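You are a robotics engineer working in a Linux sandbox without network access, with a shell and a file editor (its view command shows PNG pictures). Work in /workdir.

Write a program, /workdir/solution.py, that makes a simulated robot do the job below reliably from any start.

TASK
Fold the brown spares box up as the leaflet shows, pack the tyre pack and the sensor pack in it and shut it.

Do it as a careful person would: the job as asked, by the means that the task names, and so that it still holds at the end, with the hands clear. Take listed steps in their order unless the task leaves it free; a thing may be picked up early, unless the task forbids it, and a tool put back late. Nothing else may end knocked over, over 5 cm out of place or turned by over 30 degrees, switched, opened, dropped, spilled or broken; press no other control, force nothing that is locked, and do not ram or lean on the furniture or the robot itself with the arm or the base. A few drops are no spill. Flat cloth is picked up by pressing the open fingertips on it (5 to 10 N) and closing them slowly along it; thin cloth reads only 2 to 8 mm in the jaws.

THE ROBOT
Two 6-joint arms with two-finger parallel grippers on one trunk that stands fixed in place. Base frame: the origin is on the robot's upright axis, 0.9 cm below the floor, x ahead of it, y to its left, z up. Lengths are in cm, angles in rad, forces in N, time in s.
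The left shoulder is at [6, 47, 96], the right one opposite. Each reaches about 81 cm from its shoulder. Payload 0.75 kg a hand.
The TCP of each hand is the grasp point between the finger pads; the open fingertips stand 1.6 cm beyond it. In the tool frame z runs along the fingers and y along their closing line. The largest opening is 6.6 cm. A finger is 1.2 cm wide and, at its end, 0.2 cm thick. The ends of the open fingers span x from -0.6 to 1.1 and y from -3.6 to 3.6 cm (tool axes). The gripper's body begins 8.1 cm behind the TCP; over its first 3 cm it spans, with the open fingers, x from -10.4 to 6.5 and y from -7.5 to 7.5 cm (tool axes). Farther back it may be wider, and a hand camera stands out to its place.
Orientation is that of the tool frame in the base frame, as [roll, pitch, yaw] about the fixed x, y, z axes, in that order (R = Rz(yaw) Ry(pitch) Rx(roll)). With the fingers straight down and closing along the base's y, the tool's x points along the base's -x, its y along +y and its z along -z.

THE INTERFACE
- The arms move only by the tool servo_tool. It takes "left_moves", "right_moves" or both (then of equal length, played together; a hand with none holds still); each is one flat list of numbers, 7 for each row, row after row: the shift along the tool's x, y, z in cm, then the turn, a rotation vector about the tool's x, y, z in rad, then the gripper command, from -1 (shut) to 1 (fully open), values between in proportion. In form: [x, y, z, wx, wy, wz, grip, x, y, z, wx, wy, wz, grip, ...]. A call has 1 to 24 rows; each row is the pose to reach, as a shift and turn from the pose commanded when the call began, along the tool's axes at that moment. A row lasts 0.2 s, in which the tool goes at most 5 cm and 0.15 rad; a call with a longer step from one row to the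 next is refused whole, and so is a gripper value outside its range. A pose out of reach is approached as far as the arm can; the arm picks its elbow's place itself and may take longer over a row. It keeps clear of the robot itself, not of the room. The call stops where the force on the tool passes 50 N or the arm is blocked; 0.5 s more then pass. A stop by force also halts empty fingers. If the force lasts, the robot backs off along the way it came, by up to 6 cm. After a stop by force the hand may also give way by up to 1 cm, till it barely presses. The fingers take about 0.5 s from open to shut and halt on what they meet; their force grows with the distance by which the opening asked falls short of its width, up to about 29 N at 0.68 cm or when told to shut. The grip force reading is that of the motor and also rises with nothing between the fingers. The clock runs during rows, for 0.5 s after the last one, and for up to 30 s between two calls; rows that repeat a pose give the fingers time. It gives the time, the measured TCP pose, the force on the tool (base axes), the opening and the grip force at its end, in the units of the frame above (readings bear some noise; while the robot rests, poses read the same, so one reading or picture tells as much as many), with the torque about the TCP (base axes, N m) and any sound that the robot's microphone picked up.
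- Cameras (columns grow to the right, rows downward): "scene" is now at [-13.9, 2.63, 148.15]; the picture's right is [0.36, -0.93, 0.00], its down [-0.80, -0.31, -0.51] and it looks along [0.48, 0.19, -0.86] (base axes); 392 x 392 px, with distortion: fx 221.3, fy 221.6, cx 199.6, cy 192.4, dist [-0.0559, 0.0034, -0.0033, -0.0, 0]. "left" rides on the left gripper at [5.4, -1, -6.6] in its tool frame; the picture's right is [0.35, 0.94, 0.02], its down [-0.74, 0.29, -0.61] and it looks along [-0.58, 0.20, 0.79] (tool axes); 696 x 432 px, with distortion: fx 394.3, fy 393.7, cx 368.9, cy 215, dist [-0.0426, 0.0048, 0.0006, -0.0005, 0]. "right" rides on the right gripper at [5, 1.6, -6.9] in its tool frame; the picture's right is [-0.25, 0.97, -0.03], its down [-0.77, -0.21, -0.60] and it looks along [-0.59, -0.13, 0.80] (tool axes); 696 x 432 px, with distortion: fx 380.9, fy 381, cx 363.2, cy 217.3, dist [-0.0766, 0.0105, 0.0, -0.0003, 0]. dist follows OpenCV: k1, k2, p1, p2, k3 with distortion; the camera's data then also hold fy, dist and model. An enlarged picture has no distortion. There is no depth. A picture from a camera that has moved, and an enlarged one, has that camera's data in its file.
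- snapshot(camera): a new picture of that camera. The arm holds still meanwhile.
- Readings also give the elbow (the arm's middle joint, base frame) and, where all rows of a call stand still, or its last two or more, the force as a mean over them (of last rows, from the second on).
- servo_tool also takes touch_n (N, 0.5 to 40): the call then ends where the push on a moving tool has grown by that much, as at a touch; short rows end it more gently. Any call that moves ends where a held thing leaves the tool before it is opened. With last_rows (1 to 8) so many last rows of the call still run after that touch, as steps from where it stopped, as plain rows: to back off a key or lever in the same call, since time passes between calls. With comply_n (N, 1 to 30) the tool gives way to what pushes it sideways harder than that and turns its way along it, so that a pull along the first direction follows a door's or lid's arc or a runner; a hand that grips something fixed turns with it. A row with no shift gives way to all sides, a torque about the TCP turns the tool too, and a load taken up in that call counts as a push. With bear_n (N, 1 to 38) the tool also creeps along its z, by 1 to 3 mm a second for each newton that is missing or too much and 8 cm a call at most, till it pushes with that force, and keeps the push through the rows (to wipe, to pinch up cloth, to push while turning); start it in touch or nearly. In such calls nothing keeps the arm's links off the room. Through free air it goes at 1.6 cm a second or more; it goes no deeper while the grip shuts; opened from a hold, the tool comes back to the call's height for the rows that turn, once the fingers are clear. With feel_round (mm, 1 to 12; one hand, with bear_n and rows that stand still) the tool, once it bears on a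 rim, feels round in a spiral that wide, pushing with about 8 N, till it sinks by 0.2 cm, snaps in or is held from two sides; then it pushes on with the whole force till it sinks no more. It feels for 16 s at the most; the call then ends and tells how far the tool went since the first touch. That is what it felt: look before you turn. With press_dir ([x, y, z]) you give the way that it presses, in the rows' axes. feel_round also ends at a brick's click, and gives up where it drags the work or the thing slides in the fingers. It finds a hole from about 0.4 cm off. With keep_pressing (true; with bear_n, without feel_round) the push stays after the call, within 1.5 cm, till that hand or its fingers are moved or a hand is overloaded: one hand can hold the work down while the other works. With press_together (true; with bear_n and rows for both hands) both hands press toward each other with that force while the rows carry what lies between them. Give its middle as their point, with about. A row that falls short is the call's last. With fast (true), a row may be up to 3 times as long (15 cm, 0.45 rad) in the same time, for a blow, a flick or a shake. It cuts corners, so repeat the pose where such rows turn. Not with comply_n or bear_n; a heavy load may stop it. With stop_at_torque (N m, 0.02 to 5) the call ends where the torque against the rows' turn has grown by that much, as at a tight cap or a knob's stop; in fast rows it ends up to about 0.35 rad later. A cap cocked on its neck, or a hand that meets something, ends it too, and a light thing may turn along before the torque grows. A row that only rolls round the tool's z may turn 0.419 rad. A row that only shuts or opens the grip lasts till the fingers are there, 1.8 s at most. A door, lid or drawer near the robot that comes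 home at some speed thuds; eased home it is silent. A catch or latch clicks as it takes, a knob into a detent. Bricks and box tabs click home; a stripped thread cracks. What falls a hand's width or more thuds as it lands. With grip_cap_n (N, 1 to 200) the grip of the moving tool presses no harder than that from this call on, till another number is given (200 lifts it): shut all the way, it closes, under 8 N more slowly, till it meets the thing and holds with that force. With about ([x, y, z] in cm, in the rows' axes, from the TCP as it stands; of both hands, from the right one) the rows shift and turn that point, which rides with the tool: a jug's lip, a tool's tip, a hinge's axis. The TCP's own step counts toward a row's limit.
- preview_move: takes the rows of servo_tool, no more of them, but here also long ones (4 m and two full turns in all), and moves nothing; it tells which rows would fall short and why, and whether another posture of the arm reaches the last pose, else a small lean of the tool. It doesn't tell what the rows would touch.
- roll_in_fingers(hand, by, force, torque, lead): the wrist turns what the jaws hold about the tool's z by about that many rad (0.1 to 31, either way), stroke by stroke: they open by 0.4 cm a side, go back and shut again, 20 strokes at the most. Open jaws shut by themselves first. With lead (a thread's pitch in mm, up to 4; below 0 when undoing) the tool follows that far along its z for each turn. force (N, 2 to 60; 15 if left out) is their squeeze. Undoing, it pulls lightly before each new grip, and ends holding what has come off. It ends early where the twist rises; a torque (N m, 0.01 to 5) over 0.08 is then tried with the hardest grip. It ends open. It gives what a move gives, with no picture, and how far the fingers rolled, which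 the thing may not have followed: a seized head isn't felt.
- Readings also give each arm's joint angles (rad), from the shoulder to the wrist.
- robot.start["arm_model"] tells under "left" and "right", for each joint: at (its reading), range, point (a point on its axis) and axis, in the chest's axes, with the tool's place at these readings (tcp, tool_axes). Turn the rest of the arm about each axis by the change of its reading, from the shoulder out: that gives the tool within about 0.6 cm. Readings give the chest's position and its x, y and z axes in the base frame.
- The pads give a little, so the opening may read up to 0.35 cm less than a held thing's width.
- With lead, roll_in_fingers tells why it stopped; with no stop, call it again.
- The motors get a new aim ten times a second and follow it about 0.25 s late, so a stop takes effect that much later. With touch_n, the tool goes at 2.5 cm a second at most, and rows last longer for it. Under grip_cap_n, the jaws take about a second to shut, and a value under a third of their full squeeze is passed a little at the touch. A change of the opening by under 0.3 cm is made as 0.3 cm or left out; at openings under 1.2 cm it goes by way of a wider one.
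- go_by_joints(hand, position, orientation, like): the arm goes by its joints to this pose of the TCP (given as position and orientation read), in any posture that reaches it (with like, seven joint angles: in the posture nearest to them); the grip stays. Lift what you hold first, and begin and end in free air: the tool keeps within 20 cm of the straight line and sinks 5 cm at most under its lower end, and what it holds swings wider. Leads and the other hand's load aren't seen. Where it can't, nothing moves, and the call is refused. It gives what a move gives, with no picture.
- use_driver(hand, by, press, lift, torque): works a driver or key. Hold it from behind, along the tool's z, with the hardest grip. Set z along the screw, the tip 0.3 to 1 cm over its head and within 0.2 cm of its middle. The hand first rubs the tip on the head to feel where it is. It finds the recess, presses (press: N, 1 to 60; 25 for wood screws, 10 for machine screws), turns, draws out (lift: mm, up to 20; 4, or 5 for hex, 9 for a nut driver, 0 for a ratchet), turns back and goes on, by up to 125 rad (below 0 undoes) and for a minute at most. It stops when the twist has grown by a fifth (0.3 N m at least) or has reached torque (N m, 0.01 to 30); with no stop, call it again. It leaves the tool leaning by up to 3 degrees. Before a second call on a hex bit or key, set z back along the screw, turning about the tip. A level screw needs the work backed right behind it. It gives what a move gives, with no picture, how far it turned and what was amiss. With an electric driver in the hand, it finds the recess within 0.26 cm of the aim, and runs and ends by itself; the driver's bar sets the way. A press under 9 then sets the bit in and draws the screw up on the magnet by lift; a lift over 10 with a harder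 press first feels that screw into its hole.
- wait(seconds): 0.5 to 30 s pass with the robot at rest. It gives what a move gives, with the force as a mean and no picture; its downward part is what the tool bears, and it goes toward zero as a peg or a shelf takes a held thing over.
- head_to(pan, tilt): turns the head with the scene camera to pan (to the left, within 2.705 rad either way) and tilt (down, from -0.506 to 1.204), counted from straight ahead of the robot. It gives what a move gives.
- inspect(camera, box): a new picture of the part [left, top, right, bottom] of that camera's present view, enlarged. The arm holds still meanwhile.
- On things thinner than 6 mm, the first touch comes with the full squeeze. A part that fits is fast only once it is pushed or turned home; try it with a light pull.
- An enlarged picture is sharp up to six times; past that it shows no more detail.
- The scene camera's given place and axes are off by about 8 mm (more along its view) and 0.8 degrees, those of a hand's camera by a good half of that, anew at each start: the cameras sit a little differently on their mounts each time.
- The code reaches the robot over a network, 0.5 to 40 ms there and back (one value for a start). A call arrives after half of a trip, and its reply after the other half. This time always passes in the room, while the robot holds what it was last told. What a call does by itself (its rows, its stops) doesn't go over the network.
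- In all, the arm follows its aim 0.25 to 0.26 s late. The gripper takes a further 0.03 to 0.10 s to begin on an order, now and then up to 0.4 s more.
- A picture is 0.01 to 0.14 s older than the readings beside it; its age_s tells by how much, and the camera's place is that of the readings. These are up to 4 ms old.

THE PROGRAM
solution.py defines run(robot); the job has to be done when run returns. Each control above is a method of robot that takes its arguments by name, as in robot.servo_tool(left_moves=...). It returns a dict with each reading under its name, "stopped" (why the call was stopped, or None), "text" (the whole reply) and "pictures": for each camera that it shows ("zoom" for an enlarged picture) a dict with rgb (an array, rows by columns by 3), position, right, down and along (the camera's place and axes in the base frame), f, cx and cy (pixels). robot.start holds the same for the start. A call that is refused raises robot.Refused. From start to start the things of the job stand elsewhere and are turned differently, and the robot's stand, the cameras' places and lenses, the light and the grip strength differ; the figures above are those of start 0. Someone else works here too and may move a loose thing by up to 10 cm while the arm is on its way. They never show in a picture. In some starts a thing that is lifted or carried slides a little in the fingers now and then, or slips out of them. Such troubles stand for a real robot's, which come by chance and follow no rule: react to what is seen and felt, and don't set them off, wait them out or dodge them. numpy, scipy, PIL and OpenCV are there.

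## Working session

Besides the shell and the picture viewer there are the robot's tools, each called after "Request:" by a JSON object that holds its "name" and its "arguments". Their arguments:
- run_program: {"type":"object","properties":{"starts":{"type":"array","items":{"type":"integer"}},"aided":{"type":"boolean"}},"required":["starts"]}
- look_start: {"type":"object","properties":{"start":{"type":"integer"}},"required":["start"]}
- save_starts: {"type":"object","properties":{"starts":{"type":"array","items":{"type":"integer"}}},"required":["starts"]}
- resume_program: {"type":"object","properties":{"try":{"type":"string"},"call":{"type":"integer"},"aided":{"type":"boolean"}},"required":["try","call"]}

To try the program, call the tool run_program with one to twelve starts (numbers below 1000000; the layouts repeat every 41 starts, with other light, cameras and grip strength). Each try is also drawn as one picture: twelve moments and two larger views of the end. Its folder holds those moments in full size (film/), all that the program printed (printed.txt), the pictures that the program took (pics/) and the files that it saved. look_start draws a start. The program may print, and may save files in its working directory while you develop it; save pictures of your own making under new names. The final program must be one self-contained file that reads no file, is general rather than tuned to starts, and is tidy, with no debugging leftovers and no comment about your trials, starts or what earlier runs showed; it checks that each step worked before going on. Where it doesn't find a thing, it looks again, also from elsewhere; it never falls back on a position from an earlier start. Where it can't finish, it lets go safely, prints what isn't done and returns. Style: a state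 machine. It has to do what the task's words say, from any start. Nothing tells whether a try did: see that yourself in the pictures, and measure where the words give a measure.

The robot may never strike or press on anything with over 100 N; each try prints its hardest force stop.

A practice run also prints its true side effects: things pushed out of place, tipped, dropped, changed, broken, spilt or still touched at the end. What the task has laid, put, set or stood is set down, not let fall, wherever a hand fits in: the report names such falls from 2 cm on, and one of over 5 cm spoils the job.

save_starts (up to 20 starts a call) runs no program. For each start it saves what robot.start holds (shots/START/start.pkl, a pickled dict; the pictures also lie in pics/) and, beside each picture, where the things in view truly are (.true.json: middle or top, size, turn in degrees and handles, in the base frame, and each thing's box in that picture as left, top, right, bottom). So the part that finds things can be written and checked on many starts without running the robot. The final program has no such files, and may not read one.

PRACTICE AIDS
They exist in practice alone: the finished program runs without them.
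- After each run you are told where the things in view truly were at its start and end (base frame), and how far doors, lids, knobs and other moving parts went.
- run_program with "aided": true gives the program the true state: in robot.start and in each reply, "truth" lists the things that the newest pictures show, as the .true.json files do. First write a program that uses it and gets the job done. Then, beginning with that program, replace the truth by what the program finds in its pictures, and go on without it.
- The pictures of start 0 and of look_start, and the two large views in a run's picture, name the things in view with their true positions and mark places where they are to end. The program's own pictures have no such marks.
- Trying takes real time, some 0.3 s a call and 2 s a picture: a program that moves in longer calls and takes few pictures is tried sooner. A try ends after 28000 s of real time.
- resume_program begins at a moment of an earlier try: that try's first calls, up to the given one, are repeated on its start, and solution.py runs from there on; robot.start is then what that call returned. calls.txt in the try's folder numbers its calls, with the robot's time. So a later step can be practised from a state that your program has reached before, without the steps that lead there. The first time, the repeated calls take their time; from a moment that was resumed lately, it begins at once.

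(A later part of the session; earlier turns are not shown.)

Request:
{"name": "run_program", "arguments": {"starts": [38,39,40,1026,1029,1030,1034,1037,1048,1060]}}

```text
start 38: the program ran to its end; ended at 1218 s after 635 calls; force stops 0; side effects: none; picture: runs/174_start38/film.png
truly, at the start (base frame, cm): brown spares box middle [32.7, 14.9, 74.4], turned -9.0 degrees; tyre pack middle [37.1, -17.8, 75.2], turned 117.0 degrees; brown spares box inside top [32.7, 15.1, 74.5], turned -9.0 degrees; sensor pack middle [44.5, -6.8, 75.2], turned -135.0 degrees; brown spares box right side middle [43.8, 13.1, 74.4], turned to -0.0 degrees (shut 90.0, open 0.0); brown spares box back wall middle [34.5, 26.1, 74.4], turned to -0.0 degrees (shut 90.0, open 0.0); brown spares box right back ear middle [45.6, 24.2, 74.4], turned to 0.0 degrees (shut 90.0, open 0.0); brown spares box front wall middle [30.8, 3.7, 74.4], turned to -0.0 degrees (shut 90.0, open 0.0); brown spares box right front ear middle [42.0, 2.0, 74.4], turned to -0.0 degrees (shut 90.0, open 0.0); brown spares box left side middle [21.5, 16.8, 74.4], turned to -0.0 degrees (shut 90.0, open 0.0); brown spares box wall top middle [30.3, 0.8, 74.4], turned to -0.0 degrees (shut 90.0, open 0.0); brown spares box left back ear middle [23.3, 27.9, 74.4], turned to 0.0 degrees (shut 90.0, open 0.0); brown spares box lid middle [36.3, 36.7, 74.4], turned to 0.0 degrees (shut 90.0, open 0.0); brown spares box right lid wing middle [46.4, 35.4, 74.4], turned to 0.0 degrees (shut 90.0, open 0.0); brown spares box inner wall middle [29.8, -2.1, 74.4], turned to -0.0 degrees (shut 90.0, open 0.0); spares box leaflet middle [66.8, 25.0, 87.5], turned -99.0 degrees
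truly, at the end (base frame, cm): brown spares box middle [38.4, -8.6, 74.4], turned 0.0 degrees; brown spares box inside top [38.4, -8.5, 74.5], turned 0.0 degrees; brown spares box wall top middle [38.3, -17.0, 79.7], turned to 89.1 degrees (shut 90.0, open 0.0); brown spares box left front ear middle [32.6, -16.9, 77.1], turned to 89.6 degrees (shut 90.0, open 0.0); brown spares box front wall middle [38.3, -17.3, 77.0], turned to 89.5 degrees (shut 90.0, open 0.0); brown spares box inner wall middle [38.3, -16.6, 77.1], turned to 90.2 degrees (shut 90.0, open 0.0); brown spares box lid flap middle [38.3, -16.2, 77.3], turned to 87.3 degrees (shut 90.0, open 0.0); brown spares box right front ear middle [44.0, -17.0, 77.1], turned to 89.6 degrees (shut 90.0, open 0.0)
truly, parts that move: brown spares box right side turns from 90 (shut) to 0 (open) degrees: -0 at the start, -0 to 142.8 on the way, 89.3 at the end; brown spares box back wall turns from 90 (shut) to 0 (open) degrees: -0 at the start, -3.2 to 90.6 on the way, 88 at the end; brown spares box right back ear turns from 90 (shut) to 0 (open) degrees: 0 at the start, -18.3 to 156.2 on the way, 91.7 at the end; brown spares box front wall turns from 90 (shut) to 0 (open) degrees: -0 at the start, -0 to 92.5 on the way, 89.5 at the end; brown spares box right front ear turns from 90 (shut) to 0 (open) degrees: -0 at the start, -18.3 to 140.1 on the way, 89.6 at the end; brown spares box left side turns from 90 (shut) to 0 (open) degrees: -0 at the start, -0 to 145.7 on the way, 89.3 at the end; brown spares box wall top turns from 90 (shut) to 0 (open) degrees: -0 at the start, -0 to 99.7 on the way, 89.1 at the end; brown spares box left back ear turns from 90 (shut) to 0 (open) degrees: 0 at the start, -26.4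 to 155.7 on the way, 91.6 at the end
one view is left out: the right hand has no clear way
pack: the tyre pack has moved
The box is folded, packed and shut.

start 39: the program ran to its end; ended at 1272 s after 668 calls; force stops 0; side effects: none; picture: runs/174_start39/film.png
truly, at the start (base frame, cm): brown spares box middle [31.6, 3.7, 73.2], turned -6.0 degrees; tyre pack middle [52.8, -2.5, 73.9], turned 72.0 degrees; brown spares box inside top [31.6, 3.9, 73.3], turned -6.0 degrees; sensor pack middle [50.4, -22.5, 73.9], turned 8.0 degrees; brown spares box back wall middle [32.7, 15.0, 73.2], turned to -0.0 degrees (shut 90.0, open 0.0); brown spares box right back ear middle [44.0, 13.8, 73.2], turned to 0.0 degrees (shut 90.0, open 0.0); brown spares box left back ear middle [21.5, 16.0, 73.2], turned to 0.0 degrees (shut 90.0, open 0.0); brown spares box lid middle [33.8, 25.7, 73.2], turned to 0.0 degrees (shut 90.0, open 0.0); brown spares box inner wall middle [29.9, -13.5, 73.2], turned to -0.0 degrees (shut 90.0, open 0.0); brown spares box right side middle [42.9, 2.6, 73.2], turned to -0.0 degrees (shut 90.0, open 0.0); brown spares box wall top middle [30.2, -10.5, 73.2], turned to -0.0 degrees (shut 90.0, open 0.0); brown spares box left side middle [20.4, 4.8, 73.2], turned to -0.0 degrees (shut 90.0, open 0.0); brown spares box right lid wing middle [44.0, 25.1, 73.2], turned to 0.0 degrees (shut 90.0, open 0.0); brown spares box left lid wing middle [23.6, 27.1, 73.2], turned to 0.0 degrees (shut 90.0, open 0.0); brown spares box front wall middle [30.5, -7.6, 73.2], turned to -0.0 degrees (shut 90.0, open 0.0); brown spares box right front ear middle [41.8, -8.6, 73.2], turned to -0.0 degrees (shut 90.0, open 0.0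)
truly, at the end (base frame, cm): brown spares box middle [40.1, -8.7, 73.2], turned -5.0 degrees; tyre pack middle [37.1, -8.5, 74.2], turned 85.0 degrees; brown spares box inside top [40.2, -8.5, 73.3], turned -5.0 degrees; sensor pack middle [43.2, -9.0, 74.2], turned 85.0 degrees; brown spares box wall top middle [39.5, -17.0, 78.5], turned to 90.2 degrees (shut 90.0, open 0.0); brown spares box left front ear middle [33.7, -16.5, 75.9], turned to 89.6 degrees (shut 90.0, open 0.0); brown spares box front wall middle [39.4, -17.3, 75.8], turned to 89.5 degrees (shut 90.0, open 0.0); brown spares box inner wall middle [39.5, -16.6, 75.9], turned to 89.0 degrees (shut 90.0, open 0.0); brown spares box lid flap middle [39.5, -16.3, 76.3], turned to 90.4 degrees (shut 90.0, open 0.0); spares box leaflet middle [67.8, 33.6, 86.3], turned -87.0 degrees; brown spares box right front ear middle [45.2, -17.5, 75.9], turned to 89.6 degrees (shut 90.0, open 0.0)
truly, parts that move: brown spares box back wall turns from 90 (shut) to 0 (open) degrees: -0 at the start, -2.3 to 90.5 on the way, 90.2 at the end; brown spares box right back ear turns from 90 (shut) to 0 (open) degrees: 0 at the start, -22.3 to 151.2 on the way, 89.8 at the end; brown spares box left back ear turns from 90 (shut) to 0 (open) degrees: 0 at the start, -26.5 to 156 on the way, 89.8 at the end; brown spares box lid turns from 90 (shut) to 0 (open) degrees: 0 at the start, -0.1 to 89.8 on the way, 89.8 at the end; brown spares box inner wall turns from 90 (shut) to 0 (open) degrees: -0 at the start, -0.1 to 111 on the way, 89 at the end; brown spares box right side turns from 90 (shut) to 0 (open) degrees: -0 at the start, -0 to 144.3 on the way, 89.2 at the end; brown spares box wall top turns from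 90 (shut) to 0 (open) degrees: -0 at the start, -0.1 to 99.6 on the way, 90.2 at the end; brown spares box left side turns from 90 (shut) to 0 (open) degrees: -0 at the start, -0 to 145.7 on the way, 89.2 at the end
one view is left out: the left hand has no clear way
The box is folded, packed and shut.

start 40: the program ran to its end; ended at 1273 s after 633 calls; force stops 0; side effects: none; picture: runs/174_start40/film.png
truly, at the start (base frame, cm): brown spares box middle [39.7, -3.4, 74.2], turned -18.0 degrees; tyre pack middle [26.9, -25.5, 75.0], turned 61.0 degrees; brown spares box inside top [39.8, -3.2, 74.4], turned -18.0 degrees; sensor pack middle [54.5, -14.2, 75.0], turned 78.0 degrees; brown spares box left back ear middle [32.5, 10.9, 74.2], turned to 0.0 degrees (shut 90.0, open 0.0); brown spares box left side middle [29.0, 0.2, 74.2], turned to 0.0 degrees (shut 90.0, open 0.0); brown spares box back wall middle [43.2, 7.4, 74.2], turned to 0.0 degrees (shut 90.0, open 0.0); brown spares box left lid wing middle [37.0, 21.2, 74.2], turned to 0.0 degrees (shut 90.0, open 0.0); brown spares box lid middle [46.6, 17.7, 74.2], turned to 0.0 degrees (shut 90.0, open 0.0); brown spares box inner wall middle [34.3, -19.7, 74.2], turned to -0.0 degrees (shut 90.0, open 0.0); brown spares box left front ear middle [25.5, -10.5, 74.2], turned to -0.0 degrees (shut 90.0, open 0.0); brown spares box right back ear middle [54.0, 3.8, 74.2], turned to 0.0 degrees (shut 90.0, open 0.0); brown spares box wall top middle [35.2, -17.0, 74.2], turned to -0.0 degrees (shut 90.0, open 0.0); brown spares box front wall middle [36.2, -14.1, 74.2], turned to -0.0 degrees (shut 90.0, open 0.0); brown spares box right side middle [50.5, -6.9, 74.2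], turned to 0.0 degrees (shut 90.0, open 0.0); brown spares box right front ear middle [46.9, -17.6, 74.2], turned to -0.0 degrees (shut 90.0, open 0.0)
truly, at the end (base frame, cm): brown spares box middle [36.7, 1.8, 74.2], turned 0.0 degrees; brown spares box inside top [36.7, 2.0, 74.4], turned 0.0 degrees; sensor pack middle [39.8, 2.5, 75.3], turned 92.0 degrees
truly, parts that move: brown spares box left back ear turns from 90 (shut) to 0 (open) degrees: 0 at the start, -26.3 to 156 on the way, 89.5 at the end; brown spares box left side turns from 90 (shut) to 0 (open) degrees: 0 at the start, 0 to 145.7 on the way, 89.2 at the end; brown spares box back wall turns from 90 (shut) to 0 (open) degrees: 0 at the start, -2.3 to 90.5 on the way, 87.6 at the end; brown spares box left lid wing turns from 90 (shut) to 0 (open) degrees: 0 at the start, 0 to 172 on the way, 102.7 at the end; brown spares box lid turns from 90 (shut) to 0 (open) degrees: 0 at the start, 0 to 91.6 on the way, 91.6 at the end; brown spares box inner wall turns from 90 (shut) to 0 (open) degrees: -0 at the start, -0 to 113.6 on the way, 92.6 at the end; brown spares box left front ear turns from 90 (shut) to 0 (open) degrees: -0 at the start, -26.3 to 148.2 on the way, 89.6 at the end; brown spares box right back ear turns from 90 (shut) to 0 (open) degrees: 0 at the start, -14.7 to 152 on the way, 89.5 at the end
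The box is folded, packed and shut.

start 1026: the program ran to its end; ended at 1220 s after 621 calls; force stops 0; side effects: none; picture: runs/174_start1026/film.png
truly, at the start (base frame, cm): brown spares box middle [46.5, 9.8, 74.0], turned -9.0 degrees; tyre pack middle [38.0, -14.6, 74.7], turned -71.0 degrees; brown spares box inside top [46.6, 10.0, 74.1], turned -9.0 degrees; sensor pack middle [33.5, -27.1, 74.7], turned -150.0 degrees; brown spares box left side middle [35.4, 11.6, 74.0], turned to 0.0 degrees (shut 90.0, open 0.0); brown spares box left front ear middle [33.6, 0.5, 74.0], turned to -0.0 degrees (shut 90.0, open 0.0); brown spares box left back ear middle [37.1, 22.7, 74.0], turned to 0.0 degrees (shut 90.0, open 0.0); brown spares box front wall middle [44.8, -1.3, 74.0], turned to -0.0 degrees (shut 90.0, open 0.0); brown spares box back wall middle [48.3, 21.0, 74.0], turned to -0.0 degrees (shut 90.0, open 0.0); brown spares box wall top middle [44.3, -4.3, 74.0], turned to -0.0 degrees (shut 90.0, open 0.0); brown spares box inner wall middle [43.9, -7.2, 74.0], turned to -0.0 degrees (shut 90.0, open 0.0); brown spares box left lid wing middle [39.9, 33.6, 74.0], turned to 0.0 degrees (shut 90.0, open 0.0); brown spares box right side middle [57.7, 8.1, 74.0], turned to -0.0 degrees (shut 90.0, open 0.0); brown spares box right front ear middle [56.0, -3.0, 74.0], turned to -0.0 degrees (shut 90.0, open 0.0); brown spares box lid middle [50.0, 31.7, 74.0], turned to 0.0 degrees (shut 90.0, open 0.0); brown spares box right back ear middle [59.5, 19.2, 74.0], turned to 0.0 degrees (shut 90.0, open 0.0)
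truly, at the end (base frame, cm): brown spares box middle [37.4, -9.0, 74.0], turned -4.0 degrees; brown spares box inside top [37.4, -8.8, 74.1], turned -4.0 degrees; brown spares box wall top middle [36.7, -17.3, 79.3], turned to 89.4 degrees (shut 90.0, open 0.0); brown spares box front wall middle [36.7, -17.6, 76.6], turned to 89.5 degrees (shut 90.0, open 0.0); brown spares box left front ear middle [31.0, -16.9, 76.7], turned to 89.6 degrees (shut 90.0, open 0.0); brown spares box inner wall middle [36.8, -16.9, 76.7], turned to 89.8 degrees (shut 90.0, open 0.0); brown spares box lid flap middle [36.8, -16.5, 77.2], turned to 87.8 degrees (shut 90.0, open 0.0); brown spares box right front ear middle [42.5, -17.7, 76.7], turned to 89.6 degrees (shut 90.0, open 0.0)
truly, parts that move: brown spares box left side turns from 90 (shut) to 0 (open) degrees: 0 at the start, 0 to 146.7 on the way, 89.2 at the end; brown spares box left front ear turns from 90 (shut) to 0 (open) degrees: -0 at the start, -27.9 to 147 on the way, 89.6 at the end; brown spares box left back ear turns from 90 (shut) to 0 (open) degrees: 0 at the start, -27.9 to 157.1 on the way, 90.6 at the end; brown spares box front wall turns from 90 (shut) to 0 (open) degrees: -0 at the start, -0 to 91.1 on the way, 89.5 at the end; brown spares box back wall turns from 90 (shut) to 0 (open) degrees: -0 at the start, -2.4 to 90.5 on the way, 87.7 at the end; brown spares box wall top turns from 90 (shut) to 0 (open) degrees: -0 at the start, -0 to 98.4 on the way, 89.4 at the end; brown spares box inner wall turns from 90 (shut) to 0 (open) degrees: -0 at the start, -0 to 112.8 on the way, 89.8 at the end; brown spares box left lid wing turns from 90 (shut) to 0 (open) degrees: 0 at the start, 0 to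 158.7 on the way, 88.9 at the end
The box is folded, packed and shut.

start 1029: the program ran to its end; ended at 1181 s after 610 calls; force stops 0; side effects: none; picture: runs/174_start1029/film.png
truly, at the start (base frame, cm): brown spares box middle [43.3, 7.8, 74.1], turned 16.0 degrees; tyre pack middle [51.6, -22.8, 74.8], turned 85.0 degrees; brown spares box inside top [43.2, 8.0, 74.2], turned 16.0 degrees; sensor pack middle [34.8, -28.1, 74.8], turned -169.0 degrees; brown spares box left front ear middle [35.6, -6.2, 74.1], turned to -0.0 degrees (shut 90.0, open 0.0); brown spares box left side middle [32.4, 4.6, 74.1], turned to -0.0 degrees (shut 90.0, open 0.0); brown spares box inner wall middle [48.1, -8.8, 74.1], turned to -0.0 degrees (shut 90.0, open 0.0); brown spares box left back ear middle [29.3, 15.4, 74.1], turned to 0.0 degrees (shut 90.0, open 0.0); brown spares box wall top middle [47.3, -5.9, 74.1], turned to -0.0 degrees (shut 90.0, open 0.0); brown spares box back wall middle [40.1, 18.7, 74.1], turned to -0.0 degrees (shut 90.0, open 0.0); brown spares box front wall middle [46.4, -3.1, 74.1], turned to -0.0 degrees (shut 90.0, open 0.0); brown spares box left lid wing middle [27.1, 26.5, 74.1], turned to 0.0 degrees (shut 90.0, open 0.0); brown spares box lid middle [37.1, 29.0, 74.1], turned to 0.0 degrees (shut 90.0, open 0.0); brown spares box right side middle [54.1, 11.0, 74.1], turned to -0.0 degrees (shut 90.0, open 0.0); brown spares box right back ear middle [51.0, 21.8, 74.1], turned to 0.0 degrees (shut 90.0, open 0.0); brown spares box right front ear middle [57.3, 0.2, 74.1], turned to -0.0 degrees (shut 90.0, open 0.0)
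truly, at the end (base frame, cm): brown spares box middle [39.7, -7.0, 74.1], turned 1.0 degrees; tyre pack middle [36.9, -6.8, 75.1], turned 89.0 degrees; brown spares box inside top [39.7, -6.9, 74.2], turned 1.0 degrees; sensor pack middle [42.9, -6.5, 75.1], turned -89.0 degrees; brown spares box wall top middle [39.8, -15.4, 79.4], turned to 90.2 degrees (shut 90.0, open 0.0); brown spares box left front ear middle [34.0, -15.5, 76.8], turned to 89.6 degrees (shut 90.0, open 0.0); brown spares box front wall middle [39.8, -15.7, 76.7], turned to 89.5 degrees (shut 90.0, open 0.0); brown spares box inner wall middle [39.8, -15.0, 76.8], turned to 89.0 degrees (shut 90.0, open 0.0); brown spares box lid flap middle [39.8, -14.7, 77.1], turned to 89.4 degrees (shut 90.0, open 0.0); brown spares box right front ear middle [45.5, -15.3, 76.8], turned to 89.6 degrees (shut 90.0, open 0.0)
truly, parts that move: brown spares box left front ear turns from 90 (shut) to 0 (open) degrees: -0 at the start, -33.6 to 148.1 on the way, 89.6 at the end; brown spares box left side turns from 90 (shut) to 0 (open) degrees: -0 at the start, -0 to 148.1 on the way, 89.2 at the end; brown spares box inner wall turns from 90 (shut) to 0 (open) degrees: -0 at the start, -0 to 109 on the way, 89 at the end; brown spares box left back ear turns from 90 (shut) to 0 (open) degrees: 0 at the start, -33.6 to 154.7 on the way, 89.6 at the end; brown spares box wall top turns from 90 (shut) to 0 (open) degrees: -0 at the start, -0 to 99.5 on the way, 90.2 at the end; brown spares box back wall turns from 90 (shut) to 0 (open) degrees: -0 at the start, -2.5 to 90.5 on the way, 89.5 at the end; brown spares box front wall turns from 90 (shut) to 0 (open) degrees: -0 at the start, -0 to 91.5 on the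 way, 89.5 at the end; brown spares box left lid wing turns from 90 (shut) to 0 (open) degrees: 0 at the start, 0 to 158.8 on the way, 94.3 at the end
The box is folded, packed and shut.

start 1030: the program ran to its end; ended at 1303 s after 687 calls; force stops 0; side effects: none; picture: runs/174_start1030/film.png
truly, at the start (base frame, cm): brown spares box middle [38.3, 27.9, 74.4], turned 14.0 degrees; tyre pack middle [55.2, -0.5, 75.1], turned -55.0 degrees; brown spares box inside top [38.2, 28.1, 74.6], turned 14.0 degrees; sensor pack middle [48.1, -4.3, 75.1], turned 80.0 degrees; brown spares box right back ear middle [46.5, 41.6, 74.4], turned to 0.0 degrees (shut 90.0, open 0.0); brown spares box back wall middle [35.5, 38.9, 74.4], turned to -0.0 degrees (shut 90.0, open 0.0); brown spares box right lid wing middle [42.8, 52.2, 74.4], turned to 0.0 degrees (shut 90.0, open 0.0); brown spares box lid middle [32.9, 49.4, 74.4], turned to 0.0 degrees (shut 90.0, open 0.0); brown spares box right side middle [49.3, 30.6, 74.4], turned to -0.0 degrees (shut 90.0, open 0.0); brown spares box left back ear middle [24.6, 36.1, 74.4], turned to 0.0 degrees (shut 90.0, open 0.0); brown spares box left lid wing middle [22.9, 47.3, 74.4], turned to 0.0 degrees (shut 90.0, open 0.0); brown spares box lid flap middle [30.5, 59.4, 74.4], turned to 0.0 degrees (shut 90.0, open 0.0); brown spares box left side middle [27.3, 25.2, 74.4], turned to -0.0 degrees (shut 90.0, open 0.0); brown spares box right front ear middle [51.9, 19.7, 74.4], turned to -0.0 degrees (shut 90.0, open 0.0); brown spares box front wall middle [41.0, 16.9, 74.4], turned to -0.0 degrees (shut 90.0, open 0.0); brown spares box left front ear middle [30.0, 14.3, 74.4], turned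 to -0.0 degrees (shut 90.0, open 0.0)
truly, at the end (base frame, cm): brown spares box middle [39.4, -6.5, 74.4], turned 2.0 degrees; brown spares box inside top [39.3, -6.3, 74.6], turned 2.0 degrees; brown spares box wall top middle [39.6, -14.8, 79.7], turned to 90.2 degrees (shut 90.0, open 0.0); brown spares box left front ear middle [33.8, -15.0, 77.1], turned to 89.6 degrees (shut 90.0, open 0.0); brown spares box front wall middle [39.6, -15.1, 77.1], turned to 89.5 degrees (shut 90.0, open 0.0); brown spares box inner wall middle [39.6, -14.4, 77.1], turned to 89.0 degrees (shut 90.0, open 0.0); brown spares box lid flap middle [39.6, -14.0, 77.6], turned to 87.7 degrees (shut 90.0, open 0.0); brown spares box right front ear middle [45.3, -14.6, 77.1], turned to 89.6 degrees (shut 90.0, open 0.0)
truly, parts that move: brown spares box right back ear turns from 90 (shut) to 0 (open) degrees: 0 at the start, -13.9 to 154.4 on the way, 89.5 at the end; brown spares box back wall turns from 90 (shut) to 0 (open) degrees: -0 at the start, -2.4 to 90.5 on the way, 87.6 at the end; brown spares box right lid wing turns from 90 (shut) to 0 (open) degrees: 0 at the start, 0 to 167.2 on the way, 99.4 at the end; brown spares box lid turns from 90 (shut) to 0 (open) degrees: 0 at the start, 0 to 91.9 on the way, 91.9 at the end; brown spares box right side turns from 90 (shut) to 0 (open) degrees: -0 at the start, -0 to 141.4 on the way, 89.2 at the end; brown spares box left back ear turns from 90 (shut) to 0 (open) degrees: 0 at the start, -25.8 to 153.4 on the way, 89.4 at the end; brown spares box left lid wing turns from 90 (shut) to 0 (open) degrees: 0 at the start, 0 to 171.6 on the way, 102.6 at the end; brown spares box lid flap turns from 90 (shut) to 0 (open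) degrees: 0 at the start, 0 to 112.3 on the way, 87.7 at the end
one view is left out: the right hand has no clear way
The box is folded, packed and shut.

start 1034: the program ran to its end; ended at 1329 s after 707 calls; force stops 0; side effects: none; picture: runs/174_start1034/film.png
truly, at the start (base frame, cm): brown spares box middle [38.7, 4.1, 74.6], turned 15.0 degrees; tyre pack middle [52.1, -16.0, 75.3], turned 43.0 degrees; brown spares box inside top [38.6, 4.3, 74.7], turned 15.0 degrees; sensor pack middle [45.8, -27.7, 75.4], turned 82.0 degrees; brown spares box inner wall middle [43.0, -12.6, 74.6], turned to -0.0 degrees (shut 90.0, open 0.0); brown spares box wall top middle [42.3, -9.7, 74.6], turned to -0.0 degrees (shut 90.0, open 0.0); brown spares box left front ear middle [30.6, -9.6, 74.6], turned to -0.0 degrees (shut 90.0, open 0.0); brown spares box front wall middle [41.5, -6.8, 74.6], turned to -0.0 degrees (shut 90.0, open 0.0); brown spares box left side middle [27.7, 1.3, 74.6], turned to -0.0 degrees (shut 90.0, open 0.0); brown spares box left back ear middle [24.9, 12.2, 74.6], turned to 0.0 degrees (shut 90.0, open 0.0); brown spares box back wall middle [35.8, 15.1, 74.6], turned to -0.0 degrees (shut 90.0, open 0.0); brown spares box right front ear middle [52.5, -3.9, 74.6], turned to -0.0 degrees (shut 90.0, open 0.0); brown spares box left lid wing middle [23.1, 23.3, 74.6], turned to 0.0 degrees (shut 90.0, open 0.0); brown spares box lid middle [33.1, 25.5, 74.6], turned to 0.0 degrees (shut 90.0, open 0.0); brown spares box right side middle [49.6, 7.0, 74.6], turned to 0.0 degrees (shut 90.0, open 0.0); brown spares box right back ear middle [46.8, 17.9, 74.6], turned to 0.0 degrees (shut 90.0, open 0.0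)
truly, at the end (base frame, cm): brown spares box middle [39.8, -7.9, 74.6], turned 0.0 degrees; tyre pack middle [36.6, -7.8, 75.6], turned 87.0 degrees; brown spares box inside top [39.8, -7.8, 74.7], turned 0.0 degrees; sensor pack middle [43.0, -8.0, 75.7], turned 89.0 degrees; brown spares box wall top middle [39.8, -16.3, 79.9], turned to 89.9 degrees (shut 90.0, open 0.0); brown spares box left front ear middle [34.0, -16.3, 77.3], turned to 89.6 degrees (shut 90.0, open 0.0); spares box leaflet middle [63.8, 29.7, 87.7], turned -82.0 degrees; brown spares box front wall middle [39.8, -16.6, 77.3], turned to 89.5 degrees (shut 90.0, open 0.0); brown spares box inner wall middle [39.8, -15.9, 77.3], turned to 89.3 degrees (shut 90.0, open 0.0); brown spares box lid flap middle [39.8, -15.5, 77.7], turned to 88.7 degrees (shut 90.0, open 0.0); brown spares box right front ear middle [45.6, -16.3, 77.3], turned to 89.6 degrees (shut 90.0, open 0.0)
truly, parts that move: brown spares box inner wall turns from 90 (shut) to 0 (open) degrees: -0 at the start, -0 to 114.8 on the way, 89.3 at the end; brown spares box wall top turns from 90 (shut) to 0 (open) degrees: -0 at the start, -0 to 100.5 on the way, 89.9 at the end; brown spares box left front ear turns from 90 (shut) to 0 (open) degrees: -0 at the start, -27.9 to 146.4 on the way, 89.6 at the end; brown spares box front wall turns from 90 (shut) to 0 (open) degrees: -0 at the start, -0.2 to 92.1 on the way, 89.5 at the end; brown spares box left side turns from 90 (shut) to 0 (open) degrees: -0 at the start, -0 to 146.9 on the way, 89.2 at the end; brown spares box left back ear turns from 90 (shut) to 0 (open) degrees: 0 at the start, -27.9 to 155.9 on the way, 89.5 at the end; brown spares box back wall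 turns from 90 (shut) to 0 (open) degrees: -0 at the start, -2.1 to 90.6 on the way, 88.7 at the end; brown spares box right front ear turns from 90 (shut) to 0 (open) degrees: -0 at the start, -24.4 to 140.5 on the way, 89.6 at the end
The box is folded, packed and shut.

start 1037: the program ran to its end; ended at 1224 s after 647 calls; force stops 0; side effects: none; picture: runs/174_start1037/film.png
truly, at the start (base frame, cm): brown spares box middle [49.3, 21.4, 73.3], turned -15.0 degrees; tyre pack middle [47.6, -21.9, 74.0], turned 15.0 degrees; brown spares box inside top [49.3, 21.6, 73.4], turned -15.0 degrees; sensor pack middle [34.5, -0.1, 74.0], turned 176.0 degrees; brown spares box inner wall middle [44.8, 4.7, 73.3], turned to -0.0 degrees (shut 90.0, open 0.0); brown spares box left side middle [38.3, 24.3, 73.3], turned to -0.0 degrees (shut 90.0, open 0.0); brown spares box left back ear middle [41.3, 35.2, 73.3], turned to 0.0 degrees (shut 90.0, open 0.0); brown spares box wall top middle [45.6, 7.6, 73.3], turned to -0.0 degrees (shut 90.0, open 0.0); brown spares box left front ear middle [35.4, 13.5, 73.3], turned to -0.0 degrees (shut 90.0, open 0.0); brown spares box front wall middle [46.3, 10.5, 73.3], turned to -0.0 degrees (shut 90.0, open 0.0); brown spares box back wall middle [52.2, 32.4, 73.3], turned to -0.0 degrees (shut 90.0, open 0.0); brown spares box left lid wing middle [45.2, 45.8, 73.3], turned to 0.0 degrees (shut 90.0, open 0.0); brown spares box right front ear middle [57.3, 7.6, 73.3], turned to -0.0 degrees (shut 90.0, open 0.0); brown spares box lid middle [55.0, 42.8, 73.3], turned to 0.0 degrees (shut 90.0, open 0.0); brown spares box right side middle [60.2, 18.5, 73.3], turned to -0.0 degrees (shut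 90.0, open 0.0); brown spares box right back ear middle [63.1, 29.4, 73.3], turned to 0.0 degrees (shut 90.0, open 0.0)
truly, at the end (base frame, cm): brown spares box middle [38.7, -7.0, 73.3], turned -7.0 degrees; brown spares box inside top [38.7, -6.9, 73.4], turned -7.0 degrees; brown spares box wall top middle [37.7, -15.3, 78.6], turned to 89.6 degrees (shut 90.0, open 0.0); brown spares box front wall middle [37.7, -15.7, 76.0], turned to 89.5 degrees (shut 90.0, open 0.0); brown spares box left front ear middle [32.0, -14.7, 76.0], turned to 89.6 degrees (shut 90.0, open 0.0); brown spares box inner wall middle [37.7, -15.0, 76.0], turned to 89.6 degrees (shut 90.0, open 0.0); brown spares box lid flap middle [37.8, -14.5, 76.2], turned to 87.8 degrees (shut 90.0, open 0.0); brown spares box right front ear middle [43.4, -16.0, 76.0], turned to 89.6 degrees (shut 90.0, open 0.0)
truly, parts that move: brown spares box inner wall turns from 90 (shut) to 0 (open) degrees: -0 at the start, -0 to 108.9 on the way, 89.6 at the end; brown spares box left side turns from 90 (shut) to 0 (open) degrees: -0 at the start, -0 to 147.6 on the way, 89.3 at the end; brown spares box left back ear turns from 90 (shut) to 0 (open) degrees: 0 at the start, -31.4 to 152.8 on the way, 89.5 at the end; brown spares box wall top turns from 90 (shut) to 0 (open) degrees: -0 at the start, -0 to 101.7 on the way, 89.6 at the end; brown spares box left front ear turns from 90 (shut) to 0 (open) degrees: -0 at the start, -31.5 to 147.9 on the way, 89.6 at the end; brown spares box front wall turns from 90 (shut) to 0 (open) degrees: -0 at the start, -0 to 91.8 on the way, 89.5 at the end; brown spares box back wall turns from 90 (shut) to 0 (open) degrees: -0 at the start, -2.3 to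 90.5 on the way, 88.5 at the end; brown spares box left lid wing turns from 90 (shut) to 0 (open) degrees: 0 at the start, 0 to 158.2 on the way, 94 at the end
The box is folded, packed and shut.

start 1048: the program ran to its end; ended at 1219 s after 629 calls; force stops 0; side effects: none; picture: runs/174_start1048/film.png
truly, at the start (base frame, cm): brown spares box middle [43.7, 10.6, 75.1], turned 45.0 degrees; tyre pack middle [37.9, -15.8, 75.9], turned 151.0 degrees; brown spares box inside top [43.5, 10.8, 75.2], turned 45.0 degrees; sensor pack middle [53.5, -17.2, 75.8], turned 113.0 degrees; brown spares box back wall middle [35.7, 18.7, 75.1], turned to -0.0 degrees (shut 90.0, open 0.0); brown spares box left back ear middle [27.7, 10.7, 75.1], turned to 0.0 degrees (shut 90.0, open 0.0); brown spares box left side middle [35.6, 2.7, 75.1], turned to 0.0 degrees (shut 90.0, open 0.0); brown spares box lid middle [28.1, 26.4, 75.1], turned to 0.0 degrees (shut 90.0, open 0.0); brown spares box left lid wing middle [20.6, 19.5, 75.1], turned to 0.0 degrees (shut 90.0, open 0.0); brown spares box left front ear middle [43.5, -5.3, 75.1], turned to -0.0 degrees (shut 90.0, open 0.0); brown spares box right back ear middle [43.8, 26.6, 75.1], turned to 0.0 degrees (shut 90.0, open 0.0); brown spares box right side middle [51.7, 18.6, 75.1], turned to -0.0 degrees (shut 90.0, open 0.0); brown spares box right lid wing middle [35.2, 33.9, 75.1], turned to 0.0 degrees (shut 90.0, open 0.0); brown spares box front wall middle [51.6, 2.6, 75.1], turned to -0.0 degrees (shut 90.0, open 0.0); brown spares box lid flap middle [20.9, 33.8, 75.1], turned to 0.0 degrees (shut 90.0, open 0.0); brown spares box wall top middle [53.7, 0.4, 75.1], turned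 to -0.0 degrees (shut 90.0, open 0.0)
truly, at the end (base frame, cm): brown spares box middle [41.9, -8.8, 75.1], turned -2.0 degrees; tyre pack middle [38.9, -8.7, 76.2], turned 88.0 degrees; brown spares box inside top [41.9, -8.6, 75.2], turned -2.0 degrees; sensor pack middle [44.9, -8.8, 76.1], turned 89.0 degrees; brown spares box wall top middle [41.7, -17.1, 80.4], turned to 90.1 degrees (shut 90.0, open 0.0); brown spares box left front ear middle [35.9, -17.0, 77.8], turned to 89.6 degrees (shut 90.0, open 0.0); brown spares box front wall middle [41.6, -17.5, 77.7], turned to 89.5 degrees (shut 90.0, open 0.0); brown spares box inner wall middle [41.7, -16.8, 77.8], turned to 89.1 degrees (shut 90.0, open 0.0); brown spares box lid flap middle [41.7, -16.3, 78.1], turned to 87.1 degrees (shut 90.0, open 0.0); brown spares box right front ear middle [47.4, -17.3, 77.8], turned to 89.6 degrees (shut 90.0, open 0.0)
truly, parts that move: brown spares box back wall turns from 90 (shut) to 0 (open) degrees: -0 at the start, -3.5 to 90.5 on the way, 87.7 at the end; brown spares box left back ear turns from 90 (shut) to 0 (open) degrees: 0 at the start, -27.9 to 161 on the way, 90 at the end; brown spares box left side turns from 90 (shut) to 0 (open) degrees: 0 at the start, 0 to 146.7 on the way, 89.3 at the end; brown spares box lid turns from 90 (shut) to 0 (open) degrees: 0 at the start, 0 to 92.6 on the way, 92.6 at the end; brown spares box left lid wing turns from 90 (shut) to 0 (open) degrees: 0 at the start, 0 to 154.8 on the way, 91.7 at the end; brown spares box left front ear turns from 90 (shut) to 0 (open) degrees: -0 at the start, -27.9 to 146.9 on the way, 89.6 at the end; brown spares box right back ear turns from 90 (shut) to 0 (open) degrees: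 0 at the start, -27.3 to 152.1 on the way, 89.5 at the end; brown spares box right side turns from 90 (shut) to 0 (open) degrees: -0 at the start, -0 to 146 on the way, 89.3 at the end
one view is left out: the blank is not clear in the picture
The box is folded, packed and shut.

start 1060: the program ran to its end; ended at 1327 s after 684 calls; force stops 0; side effects: none; picture: runs/174_start1060/film.png
truly, at the start (base frame, cm): brown spares box middle [44.1, 7.8, 74.2], turned 2.0 degrees; tyre pack middle [43.6, -22.0, 75.0], turned 99.0 degrees; brown spares box inside top [44.1, 8.0, 74.4], turned 2.0 degrees; sensor pack middle [59.8, -19.2, 75.0], turned 115.0 degrees; brown spares box left side middle [32.8, 7.4, 74.2], turned to -0.0 degrees (shut 90.0, open 0.0); brown spares box left back ear middle [32.4, 18.7, 74.2], turned to 0.0 degrees (shut 90.0, open 0.0); brown spares box left front ear middle [33.2, -3.8, 74.2], turned to -0.0 degrees (shut 90.0, open 0.0); brown spares box back wall middle [43.7, 19.1, 74.2], turned to -0.0 degrees (shut 90.0, open 0.0); brown spares box front wall middle [44.5, -3.5, 74.2], turned to -0.0 degrees (shut 90.0, open 0.0); brown spares box wall top middle [44.6, -6.5, 74.2], turned to -0.0 degrees (shut 90.0, open 0.0); brown spares box left lid wing middle [33.1, 29.9, 74.2], turned to 0.0 degrees (shut 90.0, open 0.0); brown spares box inner wall middle [44.7, -9.4, 74.2], turned to -0.0 degrees (shut 90.0, open 0.0); brown spares box right side middle [55.4, 8.2, 74.2], turned to -0.0 degrees (shut 90.0, open 0.0); brown spares box lid middle [43.3, 29.9, 74.2], turned to 0.0 degrees (shut 90.0, open 0.0); brown spares box right back ear middle [55.0, 19.5, 74.2], turned to 0.0 degrees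 (shut 90.0, open 0.0); brown spares box right front ear middle [55.8, -3.0, 74.2], turned to -0.0 degrees (shut 90.0, open 0.0)
truly, at the end (base frame, cm): brown spares box middle [40.8, -6.9, 74.2], turned 3.0 degrees; tyre pack middle [38.0, -6.8, 75.3], turned 93.0 degrees; brown spares box inside top [40.8, -6.8, 74.4], turned 3.0 degrees; sensor pack middle [43.9, -7.1, 75.3], turned 93.0 degrees; brown spares box wall top middle [41.3, -15.3, 79.5], turned to 89.6 degrees (shut 90.0, open 0.0); brown spares box left front ear middle [35.5, -15.5, 76.9], turned to 89.6 degrees (shut 90.0, open 0.0); brown spares box front wall middle [41.3, -15.6, 76.9], turned to 89.5 degrees (shut 90.0, open 0.0); brown spares box inner wall middle [41.2, -14.9, 76.9], turned to 89.6 degrees (shut 90.0, open 0.0); brown spares box lid flap middle [41.2, -14.4, 77.5], turned to 88.2 degrees (shut 90.0, open 0.0); brown spares box right front ear middle [47.0, -15.0, 76.9], turned to 89.6 degrees (shut 90.0, open 0.0)
truly, parts that move: brown spares box left side turns from 90 (shut) to 0 (open) degrees: -0 at the start, -0 to 141.2 on the way, 89.2 at the end; brown spares box left back ear turns from 90 (shut) to 0 (open) degrees: 0 at the start, -13.7 to 155.5 on the way, 92.4 at the end; brown spares box left front ear turns from 90 (shut) to 0 (open) degrees: -0 at the start, -13.7 to 147.4 on the way, 89.6 at the end; brown spares box back wall turns from 90 (shut) to 0 (open) degrees: -0 at the start, -3.1 to 90.6 on the way, 87.9 at the end; brown spares box front wall turns from 90 (shut) to 0 (open) degrees: -0 at the start, -0 to 91.9 on the way, 89.5 at the end; brown spares box wall top turns from 90 (shut) to 0 (open) degrees: -0 at the start, -0 to 101.6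 on the way, 89.6 at the end; brown spares box left lid wing turns from 90 (shut) to 0 (open) degrees: 0 at the start, 0 to 154.7 on the way, 91.8 at the end; brown spares box inner wall turns from 90 (shut) to 0 (open) degrees: -0 at the start, -0 to 108.4 on the way, 89.6 at the end
pack: stopped in row 6 (right hand): the held thing left the tool; the commanded pose is now the measured one
The box is folded, packed and shut.
```

```bash
cd /workdir && for d in runs/174_*; do echo "== $d"; cut -c1-150 $d/printed.txt; done
```

```text
== runs/174_start1026
The box is folded, packed and shut.
== runs/174_start1029
The box is folded, packed and shut.
== runs/174_start1030
one view is left out: the right hand has no clear way
The box is folded, packed and shut.
== runs/174_start1034
The box is folded, packed and shut.
== runs/174_start1037
The box is folded, packed and shut.
== runs/174_start1048
one view is left out: the blank is not clear in the picture
The box is folded, packed and shut.
== runs/174_start1060
pack: stopped in row 6 (right hand): the held thing left the tool; the commanded pose is now the measured one
The box is folded, packed and shut.
== runs/174_start38
one view is left out: the right hand has no clear way
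pack: the tyre pack has moved
The box is folded, packed and shut.
== runs/174_start39
one view is left out: the left hand has no clear way
The box is folded, packed and shut.
== runs/174_start40
The box is folded, packed and shut.
```

```bash
cd /workdir && cmp solution.py /tmp/solution_174.py && echo same && wc solution.py && for s in 38 39 40 1026 1029 1030 1034 1037 1048 1060; do echo "== $s"; ls runs/174_start$s/film | tr '\n' ' '; echo; ls runs/174_start$s/pics | grep png | tail -30 | tr '\n' ' '; echo; cat runs/174_start$s/printed.txt | tail -8; done; sed -n 1,40p dev/why.py
```

```text
same
  2588  13993 122315 solution.py
== 38
00_0s.png 01_31s.png 02_81s.png 03_128s.png 04_177s.png 05_266s.png 06_368s.png 07_606s.png 08_710s.png 09_832s.png 10_1051s.png 11_1218s.png 
584_zoom.png 585_zoom.png 586_zoom.png 588_zoom.png 604_zoom.png 605_zoom.png 606_zoom.png 608_zoom.png 621_zoom.png 622_zoom.png 623_zoom.png 625_zoom.png 631_zoom.png 632_zoom.png 633_zoom.png 636_right.png 639_zoom.png 640_zoom.png 641_zoom.png 642_zoom.png 645_right.png 653_zoom.png 654_zoom.png 655_zoom.png 658_right.png 667_zoom.png 668_zoom.png 669_zoom.png 672_zoom.png 689_zoom.png 
one view is left out: the right hand has no clear way
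pack: the tyre pack has moved
The box is folded, packed and shut.
== 39
00_0s.png 01_44s.png 02_82s.png 03_140s.png 04_190s.png 05_282s.png 06_393s.png 07_624s.png 08_735s.png 09_907s.png 10_1070s.png 11_1272s.png 
604_zoom.png 612_zoom.png 613_zoom.png 614_zoom.png 618_zoom.png 629_zoom.png 630_zoom.png 631_zoom.png 633_zoom.png 648_zoom.png 649_zoom.png 650_zoom.png 652_zoom.png 665_zoom.png 666_zoom.png 667_zoom.png 669_zoom.png 675_zoom.png 676_zoom.png 678_zoom.png 681_right.png 689_zoom.png 690_zoom.png 691_zoom.png 694_right.png 702_zoom.png 703_zoom.png 704_zoom.png 707_zoom.png 725_zoom.png 
one view is left out: the left hand has no clear way
The box is folded, packed and shut.
== 40
00_0s.png 01_42s.png 02_88s.png 03_128s.png 04_213s.png 05_316s.png 06_462s.png 07_611s.png 08_755s.png 09_937s.png 10_1072s.png 11_1273s.png 
598_zoom.png 599_zoom.png 600_zoom.png 601_zoom.png 602_zoom.png 603_zoom.png 605_zoom.png 615_zoom.png 616_zoom.png 617_zoom.png 619_zoom.png 625_zoom.png 626_scene.png 627_zoom.png 628_zoom.png 629_zoom.png 630_zoom.png 631_zoom.png 632_zoom.png 633_zoom.png 637_zoom.png 648_zoom.png 649_zoom.png 650_zoom.png 652_zoom.png 665_zoom.png 666_zoom.png 667_zoom.png 670_zoom.png 688_zoom.png 
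The box is folded, packed and shut.
== 1026
00_0s.png 01_31s.png 02_79s.png 03_116s.png 04_189s.png 05_264s.png 06_398s.png 07_575s.png 08_710s.png 09_832s.png 10_1032s.png 11_1220s.png 
555_zoom.png 564_zoom.png 565_zoom.png 566_zoom.png 570_zoom.png 581_zoom.png 582_zoom.png 583_zoom.png 585_zoom.png 600_zoom.png 601_zoom.png 602_zoom.png 604_zoom.png 617_zoom.png 618_zoom.png 619_zoom.png 621_zoom.png 627_zoom.png 628_zoom.png 629_zoom.png 632_right.png 640_zoom.png 641_zoom.png 642_zoom.png 645_right.png 654_zoom.png 655_zoom.png 656_zoom.png 659_zoom.png 676_zoom.png 
The box is folded, packed and shut.
== 1029
00_0s.png 01_32s.png 02_81s.png 03_122s.png 04_186s.png 05_255s.png 06_397s.png 07_572s.png 08_710s.png 09_835s.png 10_1034s.png 11_1181s.png 
545_zoom.png 553_zoom.png 554_zoom.png 555_zoom.png 559_zoom.png 570_zoom.png 571_zoom.png 572_zoom.png 574_zoom.png 589_zoom.png 590_zoom.png 591_zoom.png 594_zoom.png 606_zoom.png 607_zoom.png 608_zoom.png 610_zoom.png 617_zoom.png 618_zoom.png 619_zoom.png 622_right.png 630_zoom.png 631_zoom.png 632_zoom.png 635_right.png 643_zoom.png 644_zoom.png 645_zoom.png 648_zoom.png 666_zoom.png 
The box is folded, packed and shut.
== 1030
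00_0s.png 01_45s.png 02_91s.png 03_149s.png 04_214s.png 05_317s.png 06_443s.png 07_622s.png 08_758s.png 09_934s.png 10_1163s.png 11_1303s.png 
630_zoom.png 631_zoom.png 635_zoom.png 646_zoom.png 647_zoom.png 648_zoom.png 650_zoom.png 665_zoom.png 666_zoom.png 667_zoom.png 669_zoom.png 682_zoom.png 683_zoom.png 684_zoom.png 686_zoom.png 692_zoom.png 693_zoom.png 694_zoom.png 697_right.png 706_zoom.png 707_zoom.png 708_zoom.png 711_right.png 719_zoom.png 720_zoom.png 721_zoom.png 724_zoom.png 742_zoom.png 743_scene.png 744_zoom.png 
one view is left out: the right hand has no clear way
The box is folded, packed and shut.
== 1034
00_0s.png 01_42s.png 02_84s.png 03_146s.png 04_197s.png 05_293s.png 06_412s.png 07_645s.png 08_762s.png 09_929s.png 10_1090s.png 11_1329s.png 
641_zoom.png 650_zoom.png 651_zoom.png 652_zoom.png 656_zoom.png 666_zoom.png 667_zoom.png 668_zoom.png 670_zoom.png 685_zoom.png 686_zoom.png 687_zoom.png 689_zoom.png 702_zoom.png 703_zoom.png 704_zoom.png 706_zoom.png 712_zoom.png 713_zoom.png 714_zoom.png 717_right.png 725_zoom.png 726_zoom.png 727_zoom.png 730_right.png 739_zoom.png 740_zoom.png 741_zoom.png 744_zoom.png 761_zoom.png 
The box is folded, packed and shut.
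== 1037
00_0s.png 01_28s.png 02_83s.png 03_131s.png 04_180s.png 05_265s.png 06_368s.png 07_613s.png 08_720s.png 09_843s.png 10_1039s.png 11_1224s.png 
580_zoom.png 589_zoom.png 590_zoom.png 591_zoom.png 595_zoom.png 605_zoom.png 606_zoom.png 607_zoom.png 610_zoom.png 625_zoom.png 626_zoom.png 627_zoom.png 629_zoom.png 642_zoom.png 643_zoom.png 644_zoom.png 646_zoom.png 652_zoom.png 653_zoom.png 654_zoom.png 657_right.png 665_zoom.png 666_zoom.png 667_zoom.png 670_right.png 679_zoom.png 680_zoom.png 681_zoom.png 684_zoom.png 701_zoom.png 
The box is folded, packed and shut.
== 1048
00_0s.png 01_42s.png 02_76s.png 03_132s.png 04_200s.png 05_290s.png 06_406s.png 07_534s.png 08_681s.png 09_848s.png 10_996s.png 11_1219s.png 
565_zoom.png 573_zoom.png 574_zoom.png 575_zoom.png 579_zoom.png 590_zoom.png 591_zoom.png 592_zoom.png 594_zoom.png 610_zoom.png 611_zoom.png 612_zoom.png 614_zoom.png 627_zoom.png 628_zoom.png 629_zoom.png 631_zoom.png 637_zoom.png 638_zoom.png 639_zoom.png 642_right.png 650_zoom.png 651_zoom.png 652_zoom.png 655_right.png 664_zoom.png 665_zoom.png 666_zoom.png 669_zoom.png 686_zoom.png 
one view is left out: the blank is not clear in the picture
The box is folded, packed and shut.
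== 1060
00_0s.png 01_42s.png 02_78s.png 03_137s.png 04_210s.png 05_288s.png 06_455s.png 07_602s.png 08_745s.png 09_926s.png 10_1082s.png 11_1327s.png 
626_zoom.png 642_zoom.png 643_zoom.png 644_zoom.png 646_zoom.png 658_zoom.png 659_zoom.png 660_zoom.png 663_zoom.png 669_zoom.png 670_zoom.png 671_zoom.png 674_right.png 682_zoom.png 683_zoom.png 684_zoom.png 687_right.png 695_zoom.png 696_zoom.png 697_zoom.png 704_zoom.png 705_zoom.png 706_zoom.png 707_zoom.png 711_right.png 719_zoom.png 720_zoom.png 721_zoom.png 724_zoom.png 741_zoom.png 
pack: stopped in row 6 (right hand): the held thing left the tool; the commanded pose is now the measured one
The box is folded, packed and shut.
import sys; sys.path.insert(0,'/workdir/dev')
from lay import *
def why(script,room,place,lim=2):
    o={}
    for h in SIDE:
        K=[k.placed(place) for k in keys_of(script,h)]
        if not K: continue
        t,R=stacked(K); hull=t[:,None]+HAND_HULL@np.swapaxes(R,-1,-2); j,sp=solve_arm(h,t,R)
        c=dict(plat=(off_platform(hull)-.3).min(1),leaf=np.minimum(room.off_leaflet(hull).min(1)-1,room.off_leaflet(t)-2),reach=sp-.6,elbow=25*(2.7-j[:,2]),wrist=15*(j[:,4]-.1))
        L=[25*(np.minimum(q-JOINT_LOW,JOINT_HIGH-q)-.08) for q in (j,with_wrist_flipped(j))]; L=max(L,key=np.min); c['lim%d'%L.min(0).argmin()]=L.min(1)
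        for n,v in c.items():
            if v.min()<lim: o['%s.%s@%d/%d'%(h[0],n,v.argmin(),len(K))]=round(float(v.min()),1)
    return o
def fits(pl,name,place):
    card=place(pl.usual_needs[name].card); r=place(np.array(list(itertools.product((-8, 8), (-14, 28), (0,)))))
    d=dict(cleaf=pl.room.off_leaflet(card).min()-1,cplat=2*(card[:,0].min()-PLATFORM_EDGE)-1,table=depth_inside(pl.room.table,r).min()+3)
    return {k:round(float(v),1) for k,v in d.items() if v<2}
def explain(pl,name,place):
    m=[script_margin(s,pl.room,[place])[0] for s in pl.usual_needs[name].scripts]; k=int(np.argmax(m))
    return '%-15s at %.1f %.0f %.0f #%d %s %s'%(name,*place.p[:2],place.yaw,k,why(pl.usual_needs[name].scripts[k],pl.room,place),fits(pl,name,place))
```

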